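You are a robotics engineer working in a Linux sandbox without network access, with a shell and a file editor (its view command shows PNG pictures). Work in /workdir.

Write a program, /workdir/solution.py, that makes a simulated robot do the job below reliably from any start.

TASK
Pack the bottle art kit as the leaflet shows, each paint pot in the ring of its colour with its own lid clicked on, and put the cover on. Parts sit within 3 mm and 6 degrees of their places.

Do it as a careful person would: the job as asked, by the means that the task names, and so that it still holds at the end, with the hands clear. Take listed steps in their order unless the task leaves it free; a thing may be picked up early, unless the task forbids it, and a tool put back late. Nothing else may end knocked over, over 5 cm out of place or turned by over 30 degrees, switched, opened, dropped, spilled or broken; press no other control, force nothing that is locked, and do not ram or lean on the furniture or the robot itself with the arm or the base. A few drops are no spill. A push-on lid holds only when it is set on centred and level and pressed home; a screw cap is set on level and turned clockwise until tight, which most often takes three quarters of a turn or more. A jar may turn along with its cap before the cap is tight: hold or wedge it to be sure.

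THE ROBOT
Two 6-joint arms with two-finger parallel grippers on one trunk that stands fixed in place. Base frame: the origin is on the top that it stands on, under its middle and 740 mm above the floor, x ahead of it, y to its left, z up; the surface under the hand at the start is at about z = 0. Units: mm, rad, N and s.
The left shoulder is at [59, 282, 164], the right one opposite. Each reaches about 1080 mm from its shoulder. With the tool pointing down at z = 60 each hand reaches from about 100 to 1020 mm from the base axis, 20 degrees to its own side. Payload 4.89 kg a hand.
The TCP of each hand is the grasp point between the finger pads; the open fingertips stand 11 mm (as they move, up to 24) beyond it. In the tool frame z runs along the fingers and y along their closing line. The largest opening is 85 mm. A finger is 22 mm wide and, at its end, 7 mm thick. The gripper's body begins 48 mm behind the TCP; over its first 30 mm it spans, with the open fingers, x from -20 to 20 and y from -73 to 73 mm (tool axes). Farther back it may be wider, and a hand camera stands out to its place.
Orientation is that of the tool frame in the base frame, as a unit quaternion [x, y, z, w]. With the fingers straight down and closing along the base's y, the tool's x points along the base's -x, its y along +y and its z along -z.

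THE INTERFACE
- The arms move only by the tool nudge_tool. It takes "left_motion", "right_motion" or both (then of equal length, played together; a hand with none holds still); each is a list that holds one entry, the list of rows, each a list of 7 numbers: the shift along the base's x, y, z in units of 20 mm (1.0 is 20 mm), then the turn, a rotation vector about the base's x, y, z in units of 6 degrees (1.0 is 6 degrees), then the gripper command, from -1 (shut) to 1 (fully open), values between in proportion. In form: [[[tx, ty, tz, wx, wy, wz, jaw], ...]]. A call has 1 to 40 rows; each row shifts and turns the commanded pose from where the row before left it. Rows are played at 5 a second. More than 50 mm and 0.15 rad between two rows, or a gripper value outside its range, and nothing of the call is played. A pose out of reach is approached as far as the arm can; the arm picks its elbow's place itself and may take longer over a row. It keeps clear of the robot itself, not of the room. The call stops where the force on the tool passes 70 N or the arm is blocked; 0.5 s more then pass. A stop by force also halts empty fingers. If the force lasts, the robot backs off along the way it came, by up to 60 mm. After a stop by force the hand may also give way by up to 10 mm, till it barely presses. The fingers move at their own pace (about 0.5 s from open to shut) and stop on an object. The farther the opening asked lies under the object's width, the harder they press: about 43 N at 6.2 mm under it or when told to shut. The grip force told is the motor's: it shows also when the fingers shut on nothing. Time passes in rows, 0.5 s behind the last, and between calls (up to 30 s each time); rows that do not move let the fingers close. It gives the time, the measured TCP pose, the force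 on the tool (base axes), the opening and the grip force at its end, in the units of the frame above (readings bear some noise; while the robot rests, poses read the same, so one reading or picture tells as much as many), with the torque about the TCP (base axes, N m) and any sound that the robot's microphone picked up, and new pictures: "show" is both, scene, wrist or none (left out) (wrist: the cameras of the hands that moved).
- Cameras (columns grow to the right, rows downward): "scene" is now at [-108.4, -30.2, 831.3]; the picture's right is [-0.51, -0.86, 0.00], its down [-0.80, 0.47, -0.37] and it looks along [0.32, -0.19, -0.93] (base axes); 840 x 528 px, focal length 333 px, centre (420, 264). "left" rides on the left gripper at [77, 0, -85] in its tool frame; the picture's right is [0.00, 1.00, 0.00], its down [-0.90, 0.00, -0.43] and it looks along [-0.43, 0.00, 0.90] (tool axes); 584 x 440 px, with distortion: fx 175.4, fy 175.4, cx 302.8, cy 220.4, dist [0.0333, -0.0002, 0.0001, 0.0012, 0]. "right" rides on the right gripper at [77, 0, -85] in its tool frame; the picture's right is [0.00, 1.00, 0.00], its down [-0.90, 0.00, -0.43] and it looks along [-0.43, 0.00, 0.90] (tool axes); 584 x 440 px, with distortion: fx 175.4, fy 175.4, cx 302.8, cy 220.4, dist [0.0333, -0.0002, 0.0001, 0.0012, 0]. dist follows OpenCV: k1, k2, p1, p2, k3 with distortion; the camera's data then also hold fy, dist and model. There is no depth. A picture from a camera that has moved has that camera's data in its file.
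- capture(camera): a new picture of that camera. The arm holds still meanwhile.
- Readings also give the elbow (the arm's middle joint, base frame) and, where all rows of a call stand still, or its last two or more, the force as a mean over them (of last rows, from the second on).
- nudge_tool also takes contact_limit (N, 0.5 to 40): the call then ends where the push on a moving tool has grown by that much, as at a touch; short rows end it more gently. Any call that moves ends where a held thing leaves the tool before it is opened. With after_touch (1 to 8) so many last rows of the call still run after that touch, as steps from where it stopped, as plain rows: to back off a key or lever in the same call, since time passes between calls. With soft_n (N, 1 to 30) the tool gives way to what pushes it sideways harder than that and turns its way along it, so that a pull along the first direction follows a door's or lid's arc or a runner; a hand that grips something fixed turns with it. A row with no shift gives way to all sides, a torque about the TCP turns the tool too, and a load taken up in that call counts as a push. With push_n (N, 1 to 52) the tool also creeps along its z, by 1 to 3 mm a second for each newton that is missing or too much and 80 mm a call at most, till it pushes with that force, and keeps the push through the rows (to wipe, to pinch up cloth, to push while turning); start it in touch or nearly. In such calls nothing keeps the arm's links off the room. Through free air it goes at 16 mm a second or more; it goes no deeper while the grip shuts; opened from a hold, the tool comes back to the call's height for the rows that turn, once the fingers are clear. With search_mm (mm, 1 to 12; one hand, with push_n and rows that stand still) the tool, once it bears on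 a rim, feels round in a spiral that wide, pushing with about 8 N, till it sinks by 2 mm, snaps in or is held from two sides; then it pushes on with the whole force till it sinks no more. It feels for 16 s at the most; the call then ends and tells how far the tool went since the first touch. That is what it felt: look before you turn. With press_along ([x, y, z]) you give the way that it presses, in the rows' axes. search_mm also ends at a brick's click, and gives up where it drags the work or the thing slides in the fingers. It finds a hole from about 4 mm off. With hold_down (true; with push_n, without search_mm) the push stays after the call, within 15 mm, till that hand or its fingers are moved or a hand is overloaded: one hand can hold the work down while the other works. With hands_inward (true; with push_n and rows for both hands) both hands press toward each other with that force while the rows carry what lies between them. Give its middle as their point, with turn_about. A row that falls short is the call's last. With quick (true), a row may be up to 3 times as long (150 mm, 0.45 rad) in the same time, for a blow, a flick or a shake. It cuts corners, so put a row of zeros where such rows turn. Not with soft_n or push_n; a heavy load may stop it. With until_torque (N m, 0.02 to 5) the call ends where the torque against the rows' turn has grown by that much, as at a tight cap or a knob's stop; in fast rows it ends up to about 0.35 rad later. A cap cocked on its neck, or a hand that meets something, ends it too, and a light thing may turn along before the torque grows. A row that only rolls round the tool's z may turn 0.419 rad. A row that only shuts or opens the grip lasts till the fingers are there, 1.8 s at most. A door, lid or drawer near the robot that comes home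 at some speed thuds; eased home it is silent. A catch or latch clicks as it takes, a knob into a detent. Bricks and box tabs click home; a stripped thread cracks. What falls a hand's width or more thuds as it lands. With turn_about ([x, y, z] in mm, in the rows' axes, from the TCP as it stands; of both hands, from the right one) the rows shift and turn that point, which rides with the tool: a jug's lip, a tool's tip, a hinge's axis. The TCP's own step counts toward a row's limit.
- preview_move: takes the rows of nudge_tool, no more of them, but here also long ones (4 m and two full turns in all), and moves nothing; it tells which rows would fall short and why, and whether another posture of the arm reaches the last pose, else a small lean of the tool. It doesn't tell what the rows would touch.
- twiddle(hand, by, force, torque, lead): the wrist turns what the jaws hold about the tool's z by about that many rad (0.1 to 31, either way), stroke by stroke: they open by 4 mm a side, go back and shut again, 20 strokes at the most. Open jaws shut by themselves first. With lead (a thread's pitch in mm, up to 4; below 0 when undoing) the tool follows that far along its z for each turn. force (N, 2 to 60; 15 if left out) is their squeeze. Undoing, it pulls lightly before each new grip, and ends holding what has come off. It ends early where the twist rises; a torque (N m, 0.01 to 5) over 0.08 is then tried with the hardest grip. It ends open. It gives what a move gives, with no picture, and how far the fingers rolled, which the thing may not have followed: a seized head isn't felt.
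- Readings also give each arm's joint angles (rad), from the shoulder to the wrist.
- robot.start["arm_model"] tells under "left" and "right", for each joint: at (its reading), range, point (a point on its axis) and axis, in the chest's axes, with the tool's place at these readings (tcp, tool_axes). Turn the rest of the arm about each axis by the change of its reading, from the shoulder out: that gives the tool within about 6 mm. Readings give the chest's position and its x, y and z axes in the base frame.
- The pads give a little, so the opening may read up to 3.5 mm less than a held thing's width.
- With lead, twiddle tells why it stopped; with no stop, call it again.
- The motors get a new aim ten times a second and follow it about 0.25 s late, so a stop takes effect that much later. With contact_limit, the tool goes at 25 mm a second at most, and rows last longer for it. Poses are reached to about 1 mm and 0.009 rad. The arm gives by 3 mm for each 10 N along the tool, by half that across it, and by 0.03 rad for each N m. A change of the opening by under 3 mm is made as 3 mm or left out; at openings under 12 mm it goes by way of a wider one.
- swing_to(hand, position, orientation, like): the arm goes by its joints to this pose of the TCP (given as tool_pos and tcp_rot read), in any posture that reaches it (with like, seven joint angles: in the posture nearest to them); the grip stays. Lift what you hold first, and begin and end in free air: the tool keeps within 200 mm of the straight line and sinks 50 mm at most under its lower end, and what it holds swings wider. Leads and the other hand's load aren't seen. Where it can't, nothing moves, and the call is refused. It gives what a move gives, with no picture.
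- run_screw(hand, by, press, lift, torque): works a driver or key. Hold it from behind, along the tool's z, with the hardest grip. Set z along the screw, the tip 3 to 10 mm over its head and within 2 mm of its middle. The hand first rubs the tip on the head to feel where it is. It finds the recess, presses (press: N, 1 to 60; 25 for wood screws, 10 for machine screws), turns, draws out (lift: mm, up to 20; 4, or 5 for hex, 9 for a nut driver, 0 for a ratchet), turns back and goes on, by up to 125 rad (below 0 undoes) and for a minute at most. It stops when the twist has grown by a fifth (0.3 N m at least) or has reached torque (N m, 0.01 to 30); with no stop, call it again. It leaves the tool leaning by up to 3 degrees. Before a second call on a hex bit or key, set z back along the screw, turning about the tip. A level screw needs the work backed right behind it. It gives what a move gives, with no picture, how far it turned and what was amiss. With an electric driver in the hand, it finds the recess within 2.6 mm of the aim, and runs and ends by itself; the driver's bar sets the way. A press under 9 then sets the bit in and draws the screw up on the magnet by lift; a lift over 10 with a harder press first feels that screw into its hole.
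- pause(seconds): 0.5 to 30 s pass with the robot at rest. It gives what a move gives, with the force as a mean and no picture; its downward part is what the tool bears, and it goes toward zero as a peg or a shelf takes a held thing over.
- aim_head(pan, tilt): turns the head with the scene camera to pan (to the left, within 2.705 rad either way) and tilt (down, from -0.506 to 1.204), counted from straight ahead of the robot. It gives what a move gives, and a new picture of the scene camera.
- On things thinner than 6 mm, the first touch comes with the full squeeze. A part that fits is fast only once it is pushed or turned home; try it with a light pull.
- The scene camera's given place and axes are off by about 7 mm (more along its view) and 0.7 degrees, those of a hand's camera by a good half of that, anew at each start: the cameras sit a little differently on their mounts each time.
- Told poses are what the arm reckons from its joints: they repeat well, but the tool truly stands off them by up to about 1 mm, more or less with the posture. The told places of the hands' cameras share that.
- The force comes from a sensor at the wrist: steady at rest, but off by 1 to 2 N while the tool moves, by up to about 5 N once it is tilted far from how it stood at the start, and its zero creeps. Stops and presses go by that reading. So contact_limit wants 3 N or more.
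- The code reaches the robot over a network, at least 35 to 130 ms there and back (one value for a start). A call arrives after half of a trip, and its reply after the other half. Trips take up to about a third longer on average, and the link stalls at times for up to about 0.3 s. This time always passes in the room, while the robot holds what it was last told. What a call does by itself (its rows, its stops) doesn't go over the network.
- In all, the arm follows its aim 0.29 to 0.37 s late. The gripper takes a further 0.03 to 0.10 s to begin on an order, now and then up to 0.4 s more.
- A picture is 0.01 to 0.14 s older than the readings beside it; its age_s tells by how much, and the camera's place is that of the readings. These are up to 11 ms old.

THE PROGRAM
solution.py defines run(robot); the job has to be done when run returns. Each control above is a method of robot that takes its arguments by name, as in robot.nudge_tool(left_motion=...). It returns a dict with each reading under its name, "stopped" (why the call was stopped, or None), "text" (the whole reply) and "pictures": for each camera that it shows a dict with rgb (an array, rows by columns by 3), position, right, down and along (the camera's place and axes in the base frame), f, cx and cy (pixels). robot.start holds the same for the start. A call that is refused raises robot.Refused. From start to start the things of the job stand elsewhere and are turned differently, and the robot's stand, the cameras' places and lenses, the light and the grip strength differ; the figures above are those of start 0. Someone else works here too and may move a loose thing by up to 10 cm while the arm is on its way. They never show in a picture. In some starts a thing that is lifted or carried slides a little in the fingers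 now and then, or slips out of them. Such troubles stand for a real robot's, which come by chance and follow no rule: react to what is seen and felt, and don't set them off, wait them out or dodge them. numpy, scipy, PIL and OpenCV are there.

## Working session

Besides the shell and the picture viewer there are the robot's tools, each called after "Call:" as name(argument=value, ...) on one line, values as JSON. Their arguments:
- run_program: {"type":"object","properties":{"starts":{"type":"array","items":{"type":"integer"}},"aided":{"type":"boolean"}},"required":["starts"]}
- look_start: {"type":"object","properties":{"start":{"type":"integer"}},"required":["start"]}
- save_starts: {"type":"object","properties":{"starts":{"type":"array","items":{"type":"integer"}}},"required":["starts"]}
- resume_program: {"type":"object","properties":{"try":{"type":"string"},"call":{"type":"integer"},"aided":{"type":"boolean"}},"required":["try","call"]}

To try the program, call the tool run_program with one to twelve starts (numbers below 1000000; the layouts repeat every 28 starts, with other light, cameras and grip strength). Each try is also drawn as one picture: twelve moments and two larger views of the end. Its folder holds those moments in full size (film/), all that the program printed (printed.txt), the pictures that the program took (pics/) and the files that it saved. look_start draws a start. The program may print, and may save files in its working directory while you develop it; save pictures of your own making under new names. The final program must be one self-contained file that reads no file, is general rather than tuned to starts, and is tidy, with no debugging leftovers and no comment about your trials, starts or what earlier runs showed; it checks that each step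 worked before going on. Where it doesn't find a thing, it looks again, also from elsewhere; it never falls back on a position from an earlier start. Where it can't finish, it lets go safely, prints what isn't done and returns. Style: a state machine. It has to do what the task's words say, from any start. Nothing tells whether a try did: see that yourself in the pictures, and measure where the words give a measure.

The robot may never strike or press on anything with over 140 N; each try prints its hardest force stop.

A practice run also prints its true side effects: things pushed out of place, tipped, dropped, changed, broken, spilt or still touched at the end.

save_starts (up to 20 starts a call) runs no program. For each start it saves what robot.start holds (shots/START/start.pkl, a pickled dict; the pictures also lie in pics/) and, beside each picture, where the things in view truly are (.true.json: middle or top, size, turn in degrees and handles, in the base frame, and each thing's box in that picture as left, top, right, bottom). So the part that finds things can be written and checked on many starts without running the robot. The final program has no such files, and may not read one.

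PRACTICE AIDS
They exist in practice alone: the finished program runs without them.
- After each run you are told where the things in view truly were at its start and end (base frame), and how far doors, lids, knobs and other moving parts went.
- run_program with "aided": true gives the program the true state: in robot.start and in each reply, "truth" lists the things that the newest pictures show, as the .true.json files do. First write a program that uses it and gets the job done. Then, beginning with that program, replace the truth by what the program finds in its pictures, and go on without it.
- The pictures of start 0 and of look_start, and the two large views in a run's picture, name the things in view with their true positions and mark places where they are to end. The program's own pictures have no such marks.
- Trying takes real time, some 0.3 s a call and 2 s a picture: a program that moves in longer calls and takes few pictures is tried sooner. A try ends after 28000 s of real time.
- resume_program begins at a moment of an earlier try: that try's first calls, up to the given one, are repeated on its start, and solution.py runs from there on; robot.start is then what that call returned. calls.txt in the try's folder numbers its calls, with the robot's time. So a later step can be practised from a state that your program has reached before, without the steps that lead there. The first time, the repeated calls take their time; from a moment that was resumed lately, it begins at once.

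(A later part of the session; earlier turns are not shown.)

```bash
cd /workdir && wc -l src/*.py && cat src/p1_geom.py src/p2_kit.py
```

```text
   295 src/p1_geom.py
   161 src/p2_kit.py
   262 src/p3_plan.py
   105 src/p4_arm.py
   315 src/p5_fit.py
   385 src/p6_find.py
   476 src/p7_job.py
  1999 total
import itertools
from collections import Counter

import cv2
import numpy as np
from scipy.ndimage import gaussian_filter1d
from scipy.optimize import least_squares
from scipy.spatial.transform import Rotation

# ---------------------------------------------------------------------------
# Poses: 4 x 4 matrices, lengths in mm
# ---------------------------------------------------------------------------
X, Y, Z = np.eye(3)
DEG = np.pi / 180


def unit(v):
    return v / np.maximum(np.linalg.norm(v, axis=-1, keepdims=True), 1e-9)


def shift(*v):
    pose = np.eye(4)
    pose[:3, 3] = np.ravel(v)
    return pose


def turn(rotvec):
    pose = np.eye(4)
    pose[:3, :3] = cv2.Rodrigues(np.array(rotvec, float))[0]
    return pose


def rotvec_of(pose):
    return Rotation.from_matrix(pose[..., :3, :3]).as_rotvec()


def angle_of(pose):
    return np.linalg.norm(rotvec_of(pose), axis=-1)


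def inverse(pose):
    return np.linalg.inv(pose)


def carry(pose, points):
    """Points given in the frame `pose` (or in several), in the outer frame."""
    points = np.asarray(points, float)
    if pose.ndim == 2:
        return points @ pose[:3, :3].T + pose[:3, 3]
    return points @ pose[:, :3, :3].transpose(0, 2, 1) + pose[:, None, :3, 3]


def swing(a, b):
    """The smallest turn that takes direction a to direction b."""
    axis = np.cross(a, b)
    if np.linalg.norm(axis) < 1e-9:
        axis = np.cross(a, X if abs(a[0]) < 0.9 else Y) * 1e-6
    return turn(unit(axis) * angle_between(a, b))


def angle_between(a, b):
    return np.arctan2(np.linalg.norm(np.cross(a, b)), np.dot(a, b))


def tilt_of(pose):
    return angle_between(pose[:3, 2], Z)


def yaw_of(pose):
    return np.arctan2(pose[1, 0], pose[0, 0])


def gap(a, b):
    return np.linalg.norm(a[:3, 3] - b[:3, 3])


def circle(radius, z=0.0, count=40, centre=(0, 0)):
    angle = np.arange(count) * 2 * np.pi / count
    return np.column_stack([centre[0] + radius * np.cos(angle),
                            centre[1] + radius * np.sin(angle), np.full(count, z)])


DOWN = turn(np.pi * Y)      # tool pointing down, its camera toward the robot


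class Solid:
    """A box, or with round=True a cylinder along its z: what has to be kept clear of."""

    def __init__(self, pose, half, round=False):
        self.pose, self.half, self.round = pose, np.array(half, float), round

    def at(self, pose):
        return Solid(pose @ self.pose, self.half, self.round)

    def distance(self, points):
        q = np.abs((points - self.pose[:3, 3]) @ self.pose[:3, :3])
        if self.round:
            q = np.stack([np.hypot(q[..., 0], q[..., 1]), q[..., 2]], -1) - self.half[1:]
        else:
            q = q - self.half
        return np.linalg.norm(np.maximum(q, 0), axis=-1) + np.minimum(q.max(-1), 0)

    def corners(self):
        if self.round:
            local = np.vstack([circle(self.half[0], z, 16) for z in (-self.half[2], self.half[2])])
        else:
            local = np.array(list(itertools.product((-1, 1), repeat=3))) * self.half
        return carry(self.pose, local)

    def skin(self, spacing=25.0):
        """Points spread over the surface."""
        steps = [np.linspace(-h, h, int(2 * h / spacing) + 2) for h in self.half]
        if self.round:
            local = np.vstack([circle(self.half[0], z, 12) for z in steps[2]])
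        else:
            local = np.array(list(itertools.product(*steps)))
            local = local[np.isclose(np.abs(local), self.half).sum(1) >= 2]
        return carry(self.pose, local)


def box(low, high):
    low, high = np.array(low, float), np.array(high, float)
    return Solid(shift((low + high) / 2), (high - low) / 2)


def rod(a, b, radius):
    a, b = np.array(a, float), np.array(b, float)
    return Solid(shift((a + b) / 2) @ swing(Z, b - a), (radius, radius, np.linalg.norm(b - a) / 2), True)


# ---------------------------------------------------------------------------
# The robot: kinematics and shape of the right arm (the left is its mirror image)
# ---------------------------------------------------------------------------
SHOULDER = np.array([60.0, -420.0, 164.0])
UPPER_ARM, FOREARM, WRIST_LINK, HAND_LENGTH, WRIST_OFFSET = 425.0, 392.0, 100.0, 242.0, 134.0
CHAIN = [(shift(SHOULDER), Z), (np.eye(4), Y), (shift(0, 0, UPPER_ARM), Y),         # way to each joint, and its axis
         (shift(0, 7, FOREARM) @ turn(90 * DEG * Y), -Y), (shift(0, WRIST_OFFSET - 7, WRIST_LINK), -Z),
         (shift(0, HAND_LENGTH, 0) @ turn(90 * DEG * Y) @ turn(-90 * DEG * X), Z)]
JOINT_LOW = np.array([-2.9, -1.6, 0.25, -1.1, 0.3, -2.98])
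JOINT_HIGH = np.array([2.9, 1.9, 2.8, 4.7, 2.84, 2.98])
PARKED = np.array([90, 0, 20, 20, 90, 0]) * DEG
MIRROR = np.diag([1.0, -1.0, 1.0, 1.0])
CAMERA_AT = np.array([77.0, 0.0, -85.0])
FULL_OPENING = 85.0


def link_frames(q):
    """Forward kinematics: for rows of joint angles, the base's frame and that behind each joint. The last is the tool's."""
    frames = [np.tile(np.eye(4), (len(q), 1, 1))]
    for (way, axis), angles in zip(CHAIN, q.T):
        joint = frames[0].copy()
        joint[:, :3, :3] = Rotation.from_rotvec(np.outer(angles, axis)).as_matrix()
        frames.append(frames[-1] @ way @ joint)
    return frames


def joints_for(tools):
    """Inverse kinematics in the elbow-up posture; NaN where a pose is out of reach."""
    x, axis = tools[:, :3, 0], tools[:, :3, 2]
    last = tools[:, :3, 3] - HAND_LENGTH * axis - SHOULDER
    with np.errstate(invalid='ignore'):
        q1 = np.arctan2(last[:, 1], last[:, 0]) - np.arcsin(WRIST_OFFSET / np.hypot(last[:, 0], last[:, 1]))
        ahead = np.outer(np.cos(q1), X) + np.outer(np.sin(q1), Y)
        q5 = np.arccos((axis * np.cross(Z, ahead)).sum(1))
        pitch = np.arctan2(-(axis * ahead).sum(1), -axis[:, 2])
        link = np.cos(pitch)[:, None] * ahead - np.outer(np.sin(pitch), Z)
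        first = last - WRIST_LINK * link
        out, up = (first * ahead).sum(1), first[:, 2]
        q3 = np.arccos((out ** 2 + up ** 2 - UPPER_ARM ** 2 - FOREARM ** 2) / (2 * UPPER_ARM * FOREARM))
    q2 = np.arctan2(out, up) - np.arctan2(FOREARM * np.sin(q3), UPPER_ARM + FOREARM * np.cos(q3))
    q6 = np.arctan2((np.cross(x, link) * axis).sum(1), -(link * x).sum(1))
    return np.column_stack([q1, q2, q3, q2 + q3 - pitch, q5, q6])


# The robot as the arm's controller keeps it apart from itself: capsules (frame, start, end, radius).
STAND = [(0, (0, 0, 0), (0, 0, 26), 52), (0, (0, 0, 0), (0, 0, 81), 32), (0, (-2, 0, 103), (-75, 0, 409), 18),
         (0, (-86, 0, 419), (-100, 0, 900), 18), (0, (64, 412, 42), (43, 427, 175), 87),
         (0, (53, 446, 160), (-82, 414, 187), 75), (0, (-84, 428, 164), (-81, 426, 589), 54)]
BASE = [(0, (73, -415, 35), (50, -421, 190), 86)]
UPPER = [(1, (0, 56, 13), (0, 134, -2), 69), (2, (0, 135, -6), (0, 152, 384), 82)]
ELBOW = [(3, (0, 18, -6), (0, 124, 7), 64)]
LOWER = [(3, (0, -14, 12), (0, 18, 414), 49)]
WRIST = [(4, (0, -17, 11), (0, 116, -9), 49), (4, (0, 143, -37), (0, 145, 104), 21), (5, (0, -31, 0), (0, 90, 0), 37)]
HAND = [(6, (0, 0, -129), (-9, 0, -101), 47), (6, (0, -60, -47), (0, 60, -47), 19),
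        (6, (0, -46, 0), (0, 46, 0), 12), (6, (49, 0, -110), (80, 0, -98), 17)]
KEPT_APART = [(UPPER[1:] + ELBOW + LOWER + WRIST + HAND, STAND), (WRIST + HAND, BASE + UPPER), (LOWER, BASE), (HAND, LOWER)]


def capsules_at(frames, capsules):
    """Starts, spans and radii of the capsules."""
    ends = np.stack([carry(frames[frame], (start, end)) for frame, start, end, _ in capsules], 1)
    return ends[:, :, 0], ends[:, :, 1] - ends[:, :, 0], np.array([capsule[3] for capsule in capsules], float)


def room_between(first, second):
    """The least distance between two sets of capsules, for each pose."""
    u, v, w = first[1][:, :, None], second[1][:, None], first[0][:, :, None] - second[0][:, None]
    uu, uv, vv, uw, vw = ((a * b).sum(-1) for a, b in ((u, u), (u, v), (v, v), (u, w), (v, w)))
    s = np.clip((uv * vw - vv * uw) / np.maximum(uu * vv - uv ** 2, 1e-6), 0, 1)
    t = np.clip((uv * s + vw) / vv, 0, 1)
    s = np.clip((uv * t - uw) / np.maximum(uu, 1e-6), 0, 1)
    return (np.linalg.norm(w + s[..., None] * u - t[..., None] * v, axis=-1) - first[2][:, None] - second[2]).min((1, 2))


def bare_links(frames, capsules):
    """The links with their true thickness."""
    starts, spans, radii = capsules_at(frames, capsules)
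    return starts, spans, np.clip(radii, 44, 62)


def fingertip(opening):
    """How far the fingertips stand beyond the TCP."""
    return float(np.interp(opening, [0, 15, 30, 46, 60, 85], [23.8, 24.2, 23.3, 21.4, 18.9, 11.0]))


def hand_balls(opening):
    """The gripper and its camera as balls (x, y, z, radius) in the tool frame."""
    tip, half = fingertip(opening), opening / 2
    finger = [(x, half + y, tip - back, 0) for x in (-11, -4, 4, 11)
              for y, back in ((0, 0), (7.5, 0), (0, 9), (7.5, 9), (0, 19), (8.5, 19), (14, 30), (23, 41))]
    finger += [(x, half + 25, tip - back, 8) for x in (-7, 7) for back in (51, 68)]
    finger += [(0, 56, -80, 15), (10, 28, -58, 12), (-10, 28, -58, 12)]
    body = [(0, 0, -68, 22), (0, 0, -100, 39), (0, 0, -125, 40), (-34, 0, -119, 23), (85, 0, -97, 23), (55, 0, -118, 18)]
    return np.array(finger + [(x, -y, z, r) for x, y, z, r in finger] + body, float)


TABLE = box((-1500, -1500, -100), (1500, 1500, 0))
ROBOT_BODY = [rod((0, 0, 0), (0, 0, 42), 50), rod((0, 0, 0), (0, 0, 100), 30), box((-130, -28, 78), (73, 28, 102)),
              rod((-15, 0, 100), (-83, 0, 390), 27), rod((-83, 0, 390), (-100, 0, 900), 30),
              rod((60, -420, 0), (60, -420, 225), 68), rod((60, 420, 0), (60, 420, 235), 76),
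              rod((60, 420, 164), (-140, 420, 164), 62)]


class Space:
    """Tells how much room the arm, the hand and its load have.

    fixed: the room's fixtures; loose: what the hand has to pass; refused: poses that the arm would not take.
    """

    def __init__(self, fixed, loose, refused):
        self.fixed, self.loose, self.refused = fixed, loose, refused

    def arm_room(self, tools, opening, load=None):
        """Spare room toward the robot itself and the fixtures; negative where a pose won't do."""
        q = joints_for(tools)
        room = np.full(len(q), -1e3)
        valid = ((q > JOINT_LOW) & (q < JOINT_HIGH)).all(1)
        if valid.any():
            frames, tools = link_frames(q[valid]), tools[valid]
            rooms = [room_between(capsules_at(frames, a), capsules_at(frames, b)) - 4 for a, b in KEPT_APART]
            starts, spans, radii = bare_links(frames, ELBOW + LOWER + WRIST)
            arm = starts[:, None] + np.linspace(0, 1, 6)[:, None, None] * spans[:, None]
            hand, hand_radii = self.hand_points(tools, opening)
            rooms += [(solid.distance(arm) - radii).min((1, 2)) - 12 for solid in self.fixed + [TABLE.at(shift(0, 0, 15))]]
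            rooms += [(solid.distance(hand) - hand_radii).min(1) - 5 for solid in self.fixed + ROBOT_BODY]
            rooms += [np.linalg.norm(tools[:, :3, 3] - pose[:3, 3], axis=1) + 150 * angle_of(tools @ inverse(pose)) - 25
                      for pose in self.refused]
            if load is not None:
                held = carry(tools, load)
                rooms += [solid.distance(held).min(1) - 4 for solid in self.fixed + ROBOT_BODY]
                rooms += [room_between((held, 0 * held, np.zeros(len(load))), bare_links(frames, UPPER + LOWER)) - 6]
            room[valid] = np.min(rooms, 0)
        return room

    def hand_room(self, tools, opening, load=None):
        """Distance from the hand and its load to the nearest loose thing or surface."""
        points, radii = self.hand_points(tools, opening)
        if load is not None:
            points, radii = np.concatenate([points, carry(tools, load)], 1), np.append(radii, np.zeros(len(load)))
        middle = (points.max((0, 1)) + points.min((0, 1))) / 2
        reach = np.linalg.norm(points - middle, axis=-1).max() + 60
        rooms = [(solid.distance(points) - radii).min(1) for solid in self.loose if solid.distance(middle) < reach]
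        return np.min(rooms + [np.full(len(tools), 60.0)], 0)

    @staticmethod
    def hand_points(tools, opening):
        balls = hand_balls(opening)
        return carry(tools, balls[:, :3]), balls[:, 3]


def blend(a, b, extra_turns=0, step=15.0, turn_step=0.06):
    """Poses from a to b: straight, turning about the vertical, with the lean carried along in the hand's frame."""
    def split(tool):
        x, y, z, w = Rotation.from_matrix((tool @ DOWN.T)[:3, :3]).as_quat()
        yaw = 2 * np.arctan2(z, w)
        return yaw, rotvec_of(turn(-yaw * Z) @ tool @ DOWN.T)
    (yaw_a, lean_a), (yaw_b, lean_b) = split(a), split(b)
    roll = (yaw_b - yaw_a + np.pi) % (2 * np.pi) - np.pi + 2 * np.pi * extra_turns
    count = int(max(gap(a, b) / step, np.hypot(roll, np.linalg.norm(lean_b - lean_a)) / turn_step)) + 1
    share = np.linspace(0, 1, count + 1)[:, None]
    tools = np.tile(np.eye(4), (count + 1, 1, 1))
    turned = Rotation.from_rotvec((yaw_a + share * roll) * Z) * Rotation.from_rotvec(lean_a + share * (lean_b - lean_a))
    tools[:, :3, :3] = turned.as_matrix() @ DOWN[:3, :3]
    tools[:, :3, 3] = a[:3, 3] + share * (b[:3, 3] - a[:3, 3])
    return tools


# ---------------------------------------------------------------------------
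# The kit. Round parts have their axis along their z, the others lie along their x.
# ---------------------------------------------------------------------------
BOARD_TOP = 9.0
RACK_HEIGHT = 10.0          # of a brush in its rack above the board
FOAM_TOP = 21.0             # above the case's foot; the case's frame lies in the foam's top
WELL_DEPTH, POCKET_DEPTH, BRUSH_REST = 12.0, 7.0, 10.7
WELLS = {'green': (-1, 51), 'yellow': (-48, 51), 'blue': (-95, 51),
         'black': (-1, 5), 'white': (-48, 5), 'red': (-95, 5)}
DAUBER_HOLE, POCKET = (42, 28), (90, 21)
BRUSH_LINES = {'purple': -60, 'orange': -34}
LID_SEAT = 22.8             # of a lid's rim above the foot of its pot


class Kind:
    """Shape of a part and how to take hold of it.

    pinch: points that may lie between the pads; beyond: how far the fingertips reach past them;
    leans: angles between the fingers and the part's z, the best first; spins: turns about z that
    leave the part's place the same; entry: how far above its place it meets that place's rim;
    drop: how far it may slide into its place by itself.
    """

    def __init__(self, name, solids, width=0.0, pinch=(), beyond=0.0, leans=(), spins=24, entry=WELL_DEPTH, drop=0.0):
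        self.name, self.solids, self.width, self.entry, self.drop = name, solids, width, entry, drop
        self.round = spins > 2
        self.spins = [turn(k * 2 * np.pi / spins * Z) for k in range(spins)]
        self.skin = np.vstack([solid.skin() for solid in solids])
        self.middle = (self.skin.max(0) + self.skin.min(0)) / 2
        self.grasps, self.grasp_costs = [], []
        for point, lean, sign, less in itertools.product(pinch, leans, (1, -1), (0, 2.5)):
            if sign > 0 or lean % 180:
                for spin in self.spins if self.round else (np.eye(4), turn(np.pi * Z)):
                    self.grasps.append(shift(point) @ spin @ turn(sign * lean * DEG * Y) @ DOWN
                                       @ shift(0, 0, beyond - less - fingertip(width)))
                    self.grasp_costs.append(min(abs(lean - leans[0]), 45) / 6 + 1.6 * less + (point != pinch[0]))
        self.grasps, self.grasp_costs = np.array(self.grasps), np.array(self.grasp_costs)


def drum(radius, low, high):
    return rod((0, 0, low), (0, 0, high), radius)


ANY_LEAN = (0, 15, 30, 45, 60, 75, 90, 120)
POT = Kind('pot', [drum(14, 0, 22), drum(12, 22, 30)], 28, [(0, 0, 16)], 4.5, ANY_LEAN, drop=6)
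LID = Kind('lid', [drum(15.5, 0, 11)], 31, [(0, 0, 6)], 3.8, (0, 12, 24, 36, 48, 60, 90), entry=7.2, drop=1)
DAUBER = Kind('dauber', [drum(13, 0, 18), drum(7, 18, 40)], 14, [(0, 0, 30)], 7, ANY_LEAN, drop=2)
BRUSH = Kind('brush', [drum(5, -79.5, 79.5)], 10, [(0, 0, -5), (0, 0, -20), (0, 0, 10)], 6, (90, 75, 105, 60, 120), entry=7, drop=3.5)
BOTTLE = Kind('bottle', [box((-46, -23, 0), (23, 23, 19)), rod((23, 0, 9.5), (46, 0, 9.5), 9)],
              45, [(-4, 0, 9.5)], 4, (0, 15), spins=1, entry=POCKET_DEPTH, drop=4.5)
COVER = Kind('cover', [box((-124.5, -79.5, 0), (124.5, 79.5, 54)), box((-30, -8, 54), (30, 8, 72))],
             16, [(0, 0, 64)], 6, (0, 12), spins=2, drop=1)
CASE = Kind('case', [box((-126, -81, -FOAM_TOP), (126, 81, -WELL_DEPTH)), box((-120, -75, -WELL_DEPTH), (120, 75, 0))]
            + [box((x - 4, -74, 0), (x + 4, -20, 13)) for x in (-40, 40)], spins=1)


class Part:
    """A thing of the kit, where it was last seen, and its place in the case."""

    def __init__(self, kind, colour, place=None):
        self.kind, self.colour, self.place = kind, colour, place
        self.pose = None
        self.packed = self.clicked = False

    def __str__(self):
        return f'{self.colour} {self.kind.name}'

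    def solids(self):
        return [] if self.pose is None else [solid.at(self.pose) for solid in self.kind.solids]

    def middle(self):
        return carry(self.pose, self.kind.middle)


def leaflet_order():
    """The parts in the order in which the leaflet packs them."""
    parts = []
    for row in (('green', 'yellow', 'blue'), ('black', 'white', 'red')):
        parts += [Part(POT, colour, shift(*WELLS[colour], -WELL_DEPTH)) for colour in row]
        parts += [Part(LID, colour, shift(*WELLS[colour], LID_SEAT - WELL_DEPTH)) for colour in row]
    parts.append(Part(DAUBER, 'sponge', shift(*DAUBER_HOLE, -WELL_DEPTH)))
    parts.append(Part(BOTTLE, 'white', shift(*POCKET, -POCKET_DEPTH) @ turn(90 * DEG * Z)))
    parts += [Part(BRUSH, colour, shift(5, y, BRUSH_REST) @ turn(90 * DEG * Y)) for colour, y in BRUSH_LINES.items()]
    parts.append(Part(COVER, 'clear', shift(0, 0, -WELL_DEPTH)))
    return parts


# The work place, in the frame of the board: its origin lies under the middle of the board's far edge.
BOARD = box((-340, -430, -20), (0, 430, BOARD_TOP))
WORK_AREA = box((-640, -540, -10), (130, 540, 150))
LEAFLET_WIDTH, LEAFLET_LEAN = 434.0, turn(33 * DEG * Y)
LEAFLET = box((0, -LEAFLET_WIDTH / 2 - 14, 0), (40, LEAFLET_WIDTH / 2 + 14, 310)).at(shift(2, 0, 0) @ LEAFLET_LEAN)
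CLOTHS = [box((-340, 480, 0), (0, 700, 45)), box((-340, -700, 0), (0, -480, 45))]
WALLS = [box((228, -1500, 0), (400, 1500, 1500)), box((128, -1500, 430), (400, 1500, 900)),         # with the shelf
         box((-1000, 715, 0), (400, 900, 1500))]


class World:
    """What is known of the things on the table."""

    def __init__(self):
        self.board = None
        self.fixtures = [solid.at(shift(482, 0, 0)) for solid in WALLS[:2]]
        self.case = Part(CASE, 'kit')
        self.parts = leaflet_order()
        self.racks = []
        self.refused = []
        self.surveyed = False
        self.offers = []  #DBG

    def part(self, kind, colour):
        return next(part for part in self.parts if part.kind is kind and part.colour == colour)

    def things(self):
        return [thing for thing in [self.case] + self.parts if thing.pose is not None]

    def set_board(self, board, leaflet_shift):
        self.board = board
        self.fixtures = [solid.at(board) for solid in WALLS + [LEAFLET.at(shift(leaflet_shift * Y))]]

    def set_case(self, pose):
        """What is packed goes along with the case."""
        for part in self.parts:
            if part.packed:
                part.pose = pose @ inverse(self.case.pose) @ part.pose
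        self.case.pose = pose

    def ground(self, points, with_case=True):
        """Height of the table, the board or the case's foam under each point."""
        on_board = (np.abs(carry(inverse(self.board @ BOARD.pose), points)[:, :2]) < BOARD.half[:2]).all(1)
        height = np.where(on_board, BOARD_TOP, 0.0)
        if with_case and self.case.pose is not None:
            local = carry(inverse(self.case.pose), points)
            height = np.where((np.abs(local[:, :2]) < (120, 75)).all(1), points[:, 2] - local[:, 2], height)
        return height

    def note_racks(self):
        """A brush that lies above the board lies in a rack."""
        for brush in self.things():
            if brush.kind is BRUSH and brush.pose[2, 3] > BOARD_TOP + RACK_HEIGHT:
                frame = shift(*brush.pose[:2, 3], BOARD_TOP) @ swing(X, unit(brush.pose[:3, 2] * (1, 1, 0)))
                self.racks += [box((x - 5, -12, 0), (x + 5, 12, 20)).at(frame) for x in (-45, 35)]

    def space(self, *without):
        if not self.surveyed:
            return Space(self.fixtures, [TABLE.at(shift(0, 0, 85))], self.refused)
        loose = [TABLE] + [solid.at(self.board) for solid in [BOARD] + CLOTHS] + self.racks
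        loose += [solid for thing in self.things() if thing not in without for solid in thing.solids()]
        return Space(self.fixtures, loose, self.refused)

    def offset(self, part):
        """How far the part is from its place: sideways and upward in mm, and in degrees."""
        place = self.case.pose @ part.place
        away = (part.middle() - carry(place, part.kind.middle)) @ self.case.pose[:3, :3]
        if part.kind.round:
            angle = angle_between(part.pose[:3, 2], place[:3, 2])
        else:
            angle = min(angle_of(inverse(place @ spin) @ part.pose) for spin in part.kind.spins)
        return np.hypot(*away[:2]), away[2], angle / DEG
```

```bash
cd /workdir && cat src/p3_plan.py src/p4_arm.py
```

```text
# ---------------------------------------------------------------------------
# Planning of grasps, placements and routes
# ---------------------------------------------------------------------------
LOOK_HEIGHT = 55.0          # of the hand above a grasp, for the last look
ABOVE_PLACE = 40.0          # of a part above its place, before it is let down


def raised(tool, height, along=Z):
    return shift(height * along) @ tool


def shortfall(room, wanted):
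    return np.maximum(1 - room / wanted, 0)


def rate_columns(space, tools, alongs, heights, opening, load=None):
    """Cost of going straight in to each of the poses; infinite where something is in the way."""
    stack = np.repeat(tools[:, None], len(heights), 1)
    stack[..., :3, 3] += np.array(heights)[:, None] * np.broadcast_to(alongs, (len(tools), 3))[:, None]
    cost = np.full(len(tools), np.inf)
    fits = np.flatnonzero(space.hand_room(stack[:, 0], opening) > 1)
    if len(fits):
        stack = stack[fits].reshape(-1, 4, 4)
        arm = space.arm_room(stack, opening, load).reshape(len(fits), -1).min(1)
        hand = space.hand_room(stack, opening).reshape(len(fits), -1)[:, 1:].min(1)
        cost[fits] = np.where((hand > 1) & (arm > 0), 5 * shortfall(hand, 6) + 3 * shortfall(arm, 25), np.inf)
    return cost


def hand_lean(tools):
    return np.arccos(np.clip(-tools[:, 2, 2], -1, 1)) / DEG


def plan_places(world, part, held, goal, surface, most_drop, near=None):
    """Ways to bring the part, held as `held`, to `goal` in the frame `surface`, best first.

    Each is (cost, tool pose with the part in its place, height above that at which to let go).
    """
    kind, up = part.kind, surface[:3, 2]
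    tools = np.array([surface @ goal @ spin @ inverse(held) for spin in kind.spins])
    opening = kind.width + 5
    lowest = carry(inverse(surface) @ tools, hand_balls(opening)[:, :3])[..., 2].min(1)
    drops = np.maximum(1.6 - lowest, 0)
    usable = drops <= most_drop
    if not usable.any():
        return []
    tools, drops = tools[usable], drops[usable]
    releases = np.array([raised(tool, drop, up) for tool, drop in zip(tools, drops)])
    cost = rate_columns(world.space(part), releases, up, (0, 4.5, 18, ABOVE_PLACE + 15), opening, carry(held, kind.skin))
    cost += drops / 3 + hand_lean(tools) / 15
    rings = carry(world.case.pose, (*np.mean(list(WELLS.values()), 0), 0))
    cost += np.linalg.norm(carry(tools, CAMERA_AT[None])[:, 0, :2] - rings[:2], axis=1) / 100
    if near is not None:
        cost += angle_of(tools @ inverse(near)) / DEG / 4
    return [(cost[i], tools[i], drops[i]) for i in np.argsort(cost) if np.isfinite(cost[i])]


class Pick:
    def __init__(self, cost, grasp, tool, along, opening):
        self.cost, self.grasp, self.tool, self.along, self.opening = cost, grasp, tool, along, opening


def plan_picks(world, part, tool_now):
    """The grasps that can be reached, best first."""
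    kind, space = part.kind, world.space(part)
    tools = part.pose @ kind.grasps
    keep = (hand_lean(tools) < 70) & (np.abs(tools[:, 2, 1]) < 0.6) & np.isfinite(joints_for(tools)).all(1)
    tools, grasps = tools[keep], kind.grasps[keep]
    if not keep.any():
        return []
    roll = np.abs(joints_for(tools)[:, 5] - joints_for(tool_now[None])[0, 5])
    base = kind.grasp_costs[keep] + 0.25 * roll + 5 * np.abs(tools[:, 2, 1])
    picks = []
    for spare, penalty in ((18, 0), (10, 1.5), (6, 3)):
        if len([pick for pick in picks if pick.cost < penalty + 2]) > 3:
            break
        for alongs, extra in ((-tools[:, :3, 2], 0), (np.tile(Z, (len(tools), 1)), 0.5)):
            cost = base + penalty + extra + rate_columns(space, tools, alongs, (0, 4.5, 18, 35, LOOK_HEIGHT), kind.width + spare)
            picks += [Pick(cost[i], grasps[i], tools[i], alongs[i], kind.width + spare) for i in np.flatnonzero(np.isfinite(cost))]
    return sorted(picks, key=lambda pick: pick.cost)


class Transfer:
    """A part's way to its place in the case or, if a spot is given, to that pose on the board."""

    def __init__(self, world, part, spot=None, most_drop=1.0):
        self.world, self.part, self.spot = world, part, spot
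        self.most_drop = part.kind.drop if spot is None else most_drop
        self.entry = part.kind.entry if spot is None else 0.0
        self.pick = None

    def surface(self):
        return self.world.case.pose if self.spot is None else shift(0, 0, BOARD_TOP)

    def goal(self):
        return self.world.case.pose @ self.part.place if self.spot is None else self.spot

    def places(self, held, near=None):
        surface = self.surface()
        return plan_places(self.world, self.part, held, inverse(surface) @ self.goal(), surface, self.most_drop, near)

    def plan(self, picks):
        """Chooses the pick that serves best for both ends; tells whether there is one."""
        best, costs = np.inf, {}
        for pick in picks:
            if pick.cost >= best:
                break
            held = inverse(pick.grasp)
            key = tuple(np.round(held[:3, 2 * self.part.kind.round:], 1).ravel() + 0.0)
            if key not in costs:
                costs[key] = min([cost for cost, _, _ in self.places(held)], default=np.inf)
            if pick.cost + costs[key] < best:
                best, self.pick = pick.cost + costs[key], pick
        return self.pick is not None


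def standing(kind, yaw, tilt=0.0):
    """The attitude of a part that rests on the board with its middle above the origin."""
    attitude = turn(yaw * Z) @ turn(tilt * Y) @ shift(-kind.middle)
    return raised(attitude, BOARD_TOP - carry(attitude, kind.skin)[:, 2].min())


def free_spots(world, part, attitude, near, room=30.0, apart=25.0):
    """Poses on the board at which the part has room around it, the nearest to `near` first."""
    spots = carry(world.board, [(x, y, 0) for x in range(-312, -22, 10) for y in range(-405, 406, 10)])
    others = [thing for thing in world.things() if thing is not part]
    skin = carry(attitude, part.kind.skin)
    solids = [solid for thing in others for solid in thing.solids()] + world.racks + world.fixtures + ROBOT_BODY
    cores = np.array([thing.middle() for thing in others] + [rack.pose[:3, 3] for rack in world.racks])
    rooms = [solid.distance(spots[:, None] + skin).min(1) for solid in solids]
    rooms += [solid.at(attitude).distance(cores - spots[:, None]).min(1) for solid in part.kind.solids]
    rooms = np.min(rooms, 0)
    cost = np.linalg.norm(spots[:, :2] - near[:2], axis=1) / 100 + 5 * shortfall(rooms, room)
    chosen = []
    for i in np.argsort(cost):
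        if rooms[i] > 4 and all(np.linalg.norm(spots[i] - other) >= apart for other in chosen):
            chosen.append(spots[i])
            yield shift(spots[i]) @ attitude


def handy_spots(world, part, lying_too=True):
    """Where to set a part down so as to take it anew: upright if it can stand, else lying."""
    kind, near = part.kind, np.array([300.0, part.pose[1, 3] / 2, 0])
    if kind is COVER:
        attitudes, near = [standing(kind, yaw_of(part.pose) + k * 30 * DEG) for k in (0, 1, -1, 3)], np.array([420.0, -400, 0])
    elif kind is BOTTLE:
        attitudes = [standing(kind, k * 90 * DEG) for k in range(4)]
    else:
        attitudes = [standing(kind, 0)] * (kind is not BRUSH)
        attitudes += [standing(kind, k * 90 * DEG, 90 * DEG) for k in range(4)] * (lying_too and kind is not LID)
    for attitude in attitudes:
        yield from itertools.islice(free_spots(world, part, attitude, near, 45, 50), 5)


def supposing(part, pose, question):
    """The answer to the question if the part were at the pose."""
    true_pose, part.pose = part.pose, pose
    try:
        return question()
    finally:
        part.pose = true_pose


def plan_transfer(world, part, tool, stages=2):
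    """The next transfer that brings the part on toward its place, by way of the board if it must."""
    picks = plan_picks(world, part, tool)
    direct = Transfer(world, part)
    if direct.plan(picks):
        return direct
    for spot in handy_spots(world, part, stages > 1) if picks and stages else ():
        staged = Transfer(world, part, spot)
        if staged.plan(picks) and supposing(part, spot, lambda: plan_transfer(world, part, tool, min(stages - 1, int(tilt_of(spot) > 1)))):
            return staged
    return None


def plan_clearing(world, part, tool):
    """A transfer that takes a loose neighbour out of the part's way."""
    def distance(other):
        return min(solid.distance(carry(part.pose, part.kind.skin)).min() for solid in other.solids())

    def opens_up():
        return plan_transfer(world, part, tool, 1)

    loose = [other for other in world.parts if other is not part and other.pose is not None and not other.packed]
    for other in sorted(loose, key=distance)[:3]:
        picks = plan_picks(world, other, tool)
        if picks and supposing(other, None, opens_up):
            lying = other.kind.round and tilt_of(other.pose) > 1
            attitude = standing(other.kind, np.arctan2(*other.pose[1::-1, 2 * lying]), 90 * DEG * lying)
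            away = other.middle() + 25 * unit(other.middle() - part.middle())
            for spot in itertools.islice(free_spots(world, other, attitude, away, 8 if other.kind is COVER else 30, 15), 25):
                clearing = Transfer(world, other, spot)
                if supposing(other, spot, lambda: plan_picks(world, part, tool) and opens_up()) and clearing.plan(picks):
                    return clearing
    return None


def plan_slide(world):
    """How to slide the case, if at all, so that the hand has room to put the long parts and the cover on."""
    def has_room(case_pose):
        bare = World()
        bare.board, bare.fixtures, bare.surveyed, bare.case.pose = world.board, world.fixtures, True, case_pose
        return all(any(Transfer(bare, part).places(inverse(grasp)) for grasp in part.kind.grasps[::3])
                   for part in bare.parts if part.kind in (BOTTLE, BRUSH, COVER))

    case = world.case
    if has_room(case.pose):
        return None
    others = [solid for thing in world.things() if thing is not case and not thing.packed for solid in thing.solids()] + world.racks
    outline = carry(case.pose, np.vstack([solid.skin(8) for solid in CASE.solids[:2]]))
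    for length, angle in itertools.product((20, 30, 40), (0, 30, -30, 60, -60, 90, -90)):
        step = carry(turn(angle * DEG * Z), length * X)
        if min(solid.distance(outline + step).min() for solid in others) > 6 and has_room(shift(0.7 * step) @ case.pose):
            return step
    return None


def plan_route(space, start, goal, opening, load=None, margin=12.0):
    """Legs (end pose, extra turns) from start to goal, as low and direct as the room allows, or None."""
    ends = space.hand_room(np.array([start, goal]), opening, load)
    slack = min(space.arm_room(np.array([start, goal]), opening, load).min(), 0) - 0.5

    def clear(tools, wanted):
        return (space.arm_room(tools, opening, load).min() >= slack
                and space.hand_room(tools, opening, load).min() >= wanted
                and np.abs(np.diff(joints_for(tools), axis=0)).max() < 0.4)

    def across(a, b):
        for extra in (0, 1, -1):
            tools = blend(a, b, extra)
            if clear(tools, min(margin, space.hand_room(np.array([a, b]), opening, load).min() - 1)):
                return b, extra

    def stations(a, b):
        for (x, y), share in itertools.product(((330, -150), (260, 60), (400, -330), (380, 120), (300, -560)),
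                                               (0.5, 0.0, 1.0)):
            for extra in (0, 1, -1):
                tools = blend(a, b, extra)
                station = tools[int(share * (len(tools) - 1))].copy()
                station[:3, 3] = x, y, max(a[2, 3], b[2, 3])
                yield station

    for detour, rise in itertools.product((False, True), (0, 15, 35, 60, 100)):
        level = max(start[2, 3], goal[2, 3]) + rise
        a, b = raised(start, level - start[2, 3]), raised(goal, level - goal[2, 3])
        if rise == 0 and ends.min() >= 40:
            a, b = start, goal
        up, down = blend(start, a), blend(b, goal)
        if space.hand_room(np.array([a, b]), opening, load).min() < margin and gap(a, b) > 30:
            continue
        if not (clear(up, min(ends[0], margin) - 3) and clear(down, min(ends[1], margin) - 3)):
            continue
        for station in stations(a, b) if detour else [None]:
            legs = [across(a, b)] if station is None else [across(a, station)]
            if station is not None and legs[0] is not None:
                legs.append(across(station, b))
            if all(leg is not None for leg in legs):
                return [(a, 0)] + legs + [(goal, 0)]
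    return None


# ---------------------------------------------------------------------------
# Moving the arms
# ---------------------------------------------------------------------------
class Trouble(Exception):
    """A step did not work out; the state machine decides how to go on."""


class Stuck(Exception):
    """The job cannot be finished."""


class Arm:
    """The right arm, which does the work, and the parking of the left one."""

    def __init__(self, robot, refused):
        self.robot, self.reading, self.refused = robot, robot.start, refused
        self.opening = FULL_OPENING
        self.heard_click = False

    def pose(self, side='right'):
        rotvec = Rotation.from_quat(self.reading[f'{side}_tcp_rot']).as_rotvec()
        return shift(self.reading[f'{side}_tool_pos']) @ turn(rotvec)

    @property
    def width(self):
        return self.reading['right_gripper_width']

    @property
    def force(self):
        return np.array(self.reading['right_ft_force'])

    def play(self, tools, side='right', **options):
        """Goes through the poses, one a row, and tells whether the call was stopped."""
        jaw = 2 * (self.opening if side == 'right' else FULL_OPENING) / FULL_OPENING - 1
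        steps = np.diff(tools[:, :3, 3], axis=0) / 20
        turns = rotvec_of(tools[1:] @ inverse(tools[:-1])) / (6 * DEG)
        rows = np.column_stack([steps, turns, np.full(len(steps), jaw)]).tolist()
        for first in range(0, len(rows), 40):
            self.reading = self.robot.nudge_tool(**{f'{side}_motion': [rows[first:first + 40]]}, **options)
            self.heard_click |= any('heard' in line and ('snap' in line or 'click' in line) for line in self.reading['text'].splitlines())
            LOG('  call', REC.n, self.pose()[:3, 3], 'F', self.force, 'w', self.width, (self.reading['stopped'] or '')[:90], [l for l in self.reading['text'].splitlines() if 'heard' in l]) if self.reading['stopped'] or 'heard' in self.reading['text'] else 0  #DBG
            if self.reading['stopped'] or gap(self.pose(side), tools[min(first + 40, len(rows))]) > 20:
                break
        return bool(self.reading['stopped'])

    def fell_short(self, tools):
        """Tells whether the arm did not get to the last of the poses, and if so notes the one that it refused."""
        misses = np.linalg.norm(tools[:, :3, 3] - self.pose()[:3, 3], axis=1) + 100 * angle_of(tools @ inverse(self.pose()))
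        if misses[-1] < 3.5 + 0.3 * np.linalg.norm(self.force):
            return False
        self.refused.append(tools[min(misses.argmin() + 1, len(tools) - 1)])
        LOG('  SHORT', REC.n, misses[-1], self.refused[-1][:3, 3], joints_for(self.refused[-1][None])[0] / DEG)  #DBG
        return True

    def follow(self, legs, step=40.0):
        """Moves through free air along legs (end pose, extra turns), pausing for a row at each corner."""
        tools = [self.pose()]
        for end, extra_turns in legs:
            if gap(tools[-1], end) > 0.3 or angle_of(end @ inverse(tools[-1])) > 0.003:
                tools += list(blend(tools[-1], end, extra_turns, step, 0.14))[int(len(tools) == 1):]
        if len(tools) > 1:
            if self.play(np.array(tools)) and 'left the tool' in self.reading['stopped']:
                raise Trouble('the load has moved in the fingers')
            if self.fell_short(np.array(tools)):
                raise Trouble('the arm was held up on its way')

    def feel(self, stages, limit):
        """Moves through stages (end pose, mm a row), but no farther than a touch; tells whether it touched."""
        tools = [self.pose()]
        for end, step in stages:
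            tools += list(blend(tools[-1], end, 0, step, 0.05))[1:]
        touched = self.play(np.array(tools), contact_limit=limit)
        if not touched and self.fell_short(np.array(tools)):
            self.play(blend(self.pose(), tools[0], 0, 10))
            raise Trouble('the arm does not reach that far')
        return touched

    def stay(self, rows=1, **options):
        return self.play(np.array([self.pose()] * (rows + 1)), **options)

    def set_opening(self, opening):
        self.opening = opening
        self.stay()

    def withdraw(self, height, along=Z):
        """Draws back in a straight line, also out of a press."""
        goal = raised(self.pose(), height, along)
        for _ in range(3):
            self.play(blend(self.pose(), goal, 0, 14))
            if gap(self.pose(), goal) < 3:
                return
        raise Trouble('the hand does not come free')

    def park_left(self):
        """Draws the left arm back and folds it upright, out of the right one's way."""
        start = self.pose('left')
        drawn = shift(430 - start[0, 3], 0, 0) @ start
        first = joints_for((MIRROR @ drawn @ MIRROR)[None])[0]
        upright = np.r_[first[0], PARKED[1:5], first[5]]
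        joints = np.vstack([np.linspace(first, upright, 18), np.linspace(upright, PARKED, 18)[1:]])
        tools = np.concatenate([blend(start, drawn, step=40), MIRROR @ link_frames(joints)[-1] @ MIRROR])
        if self.play(tools, 'left') or gap(self.pose('left'), tools[-1]) > 40:
            raise Trouble('the left arm could not be parked')
```

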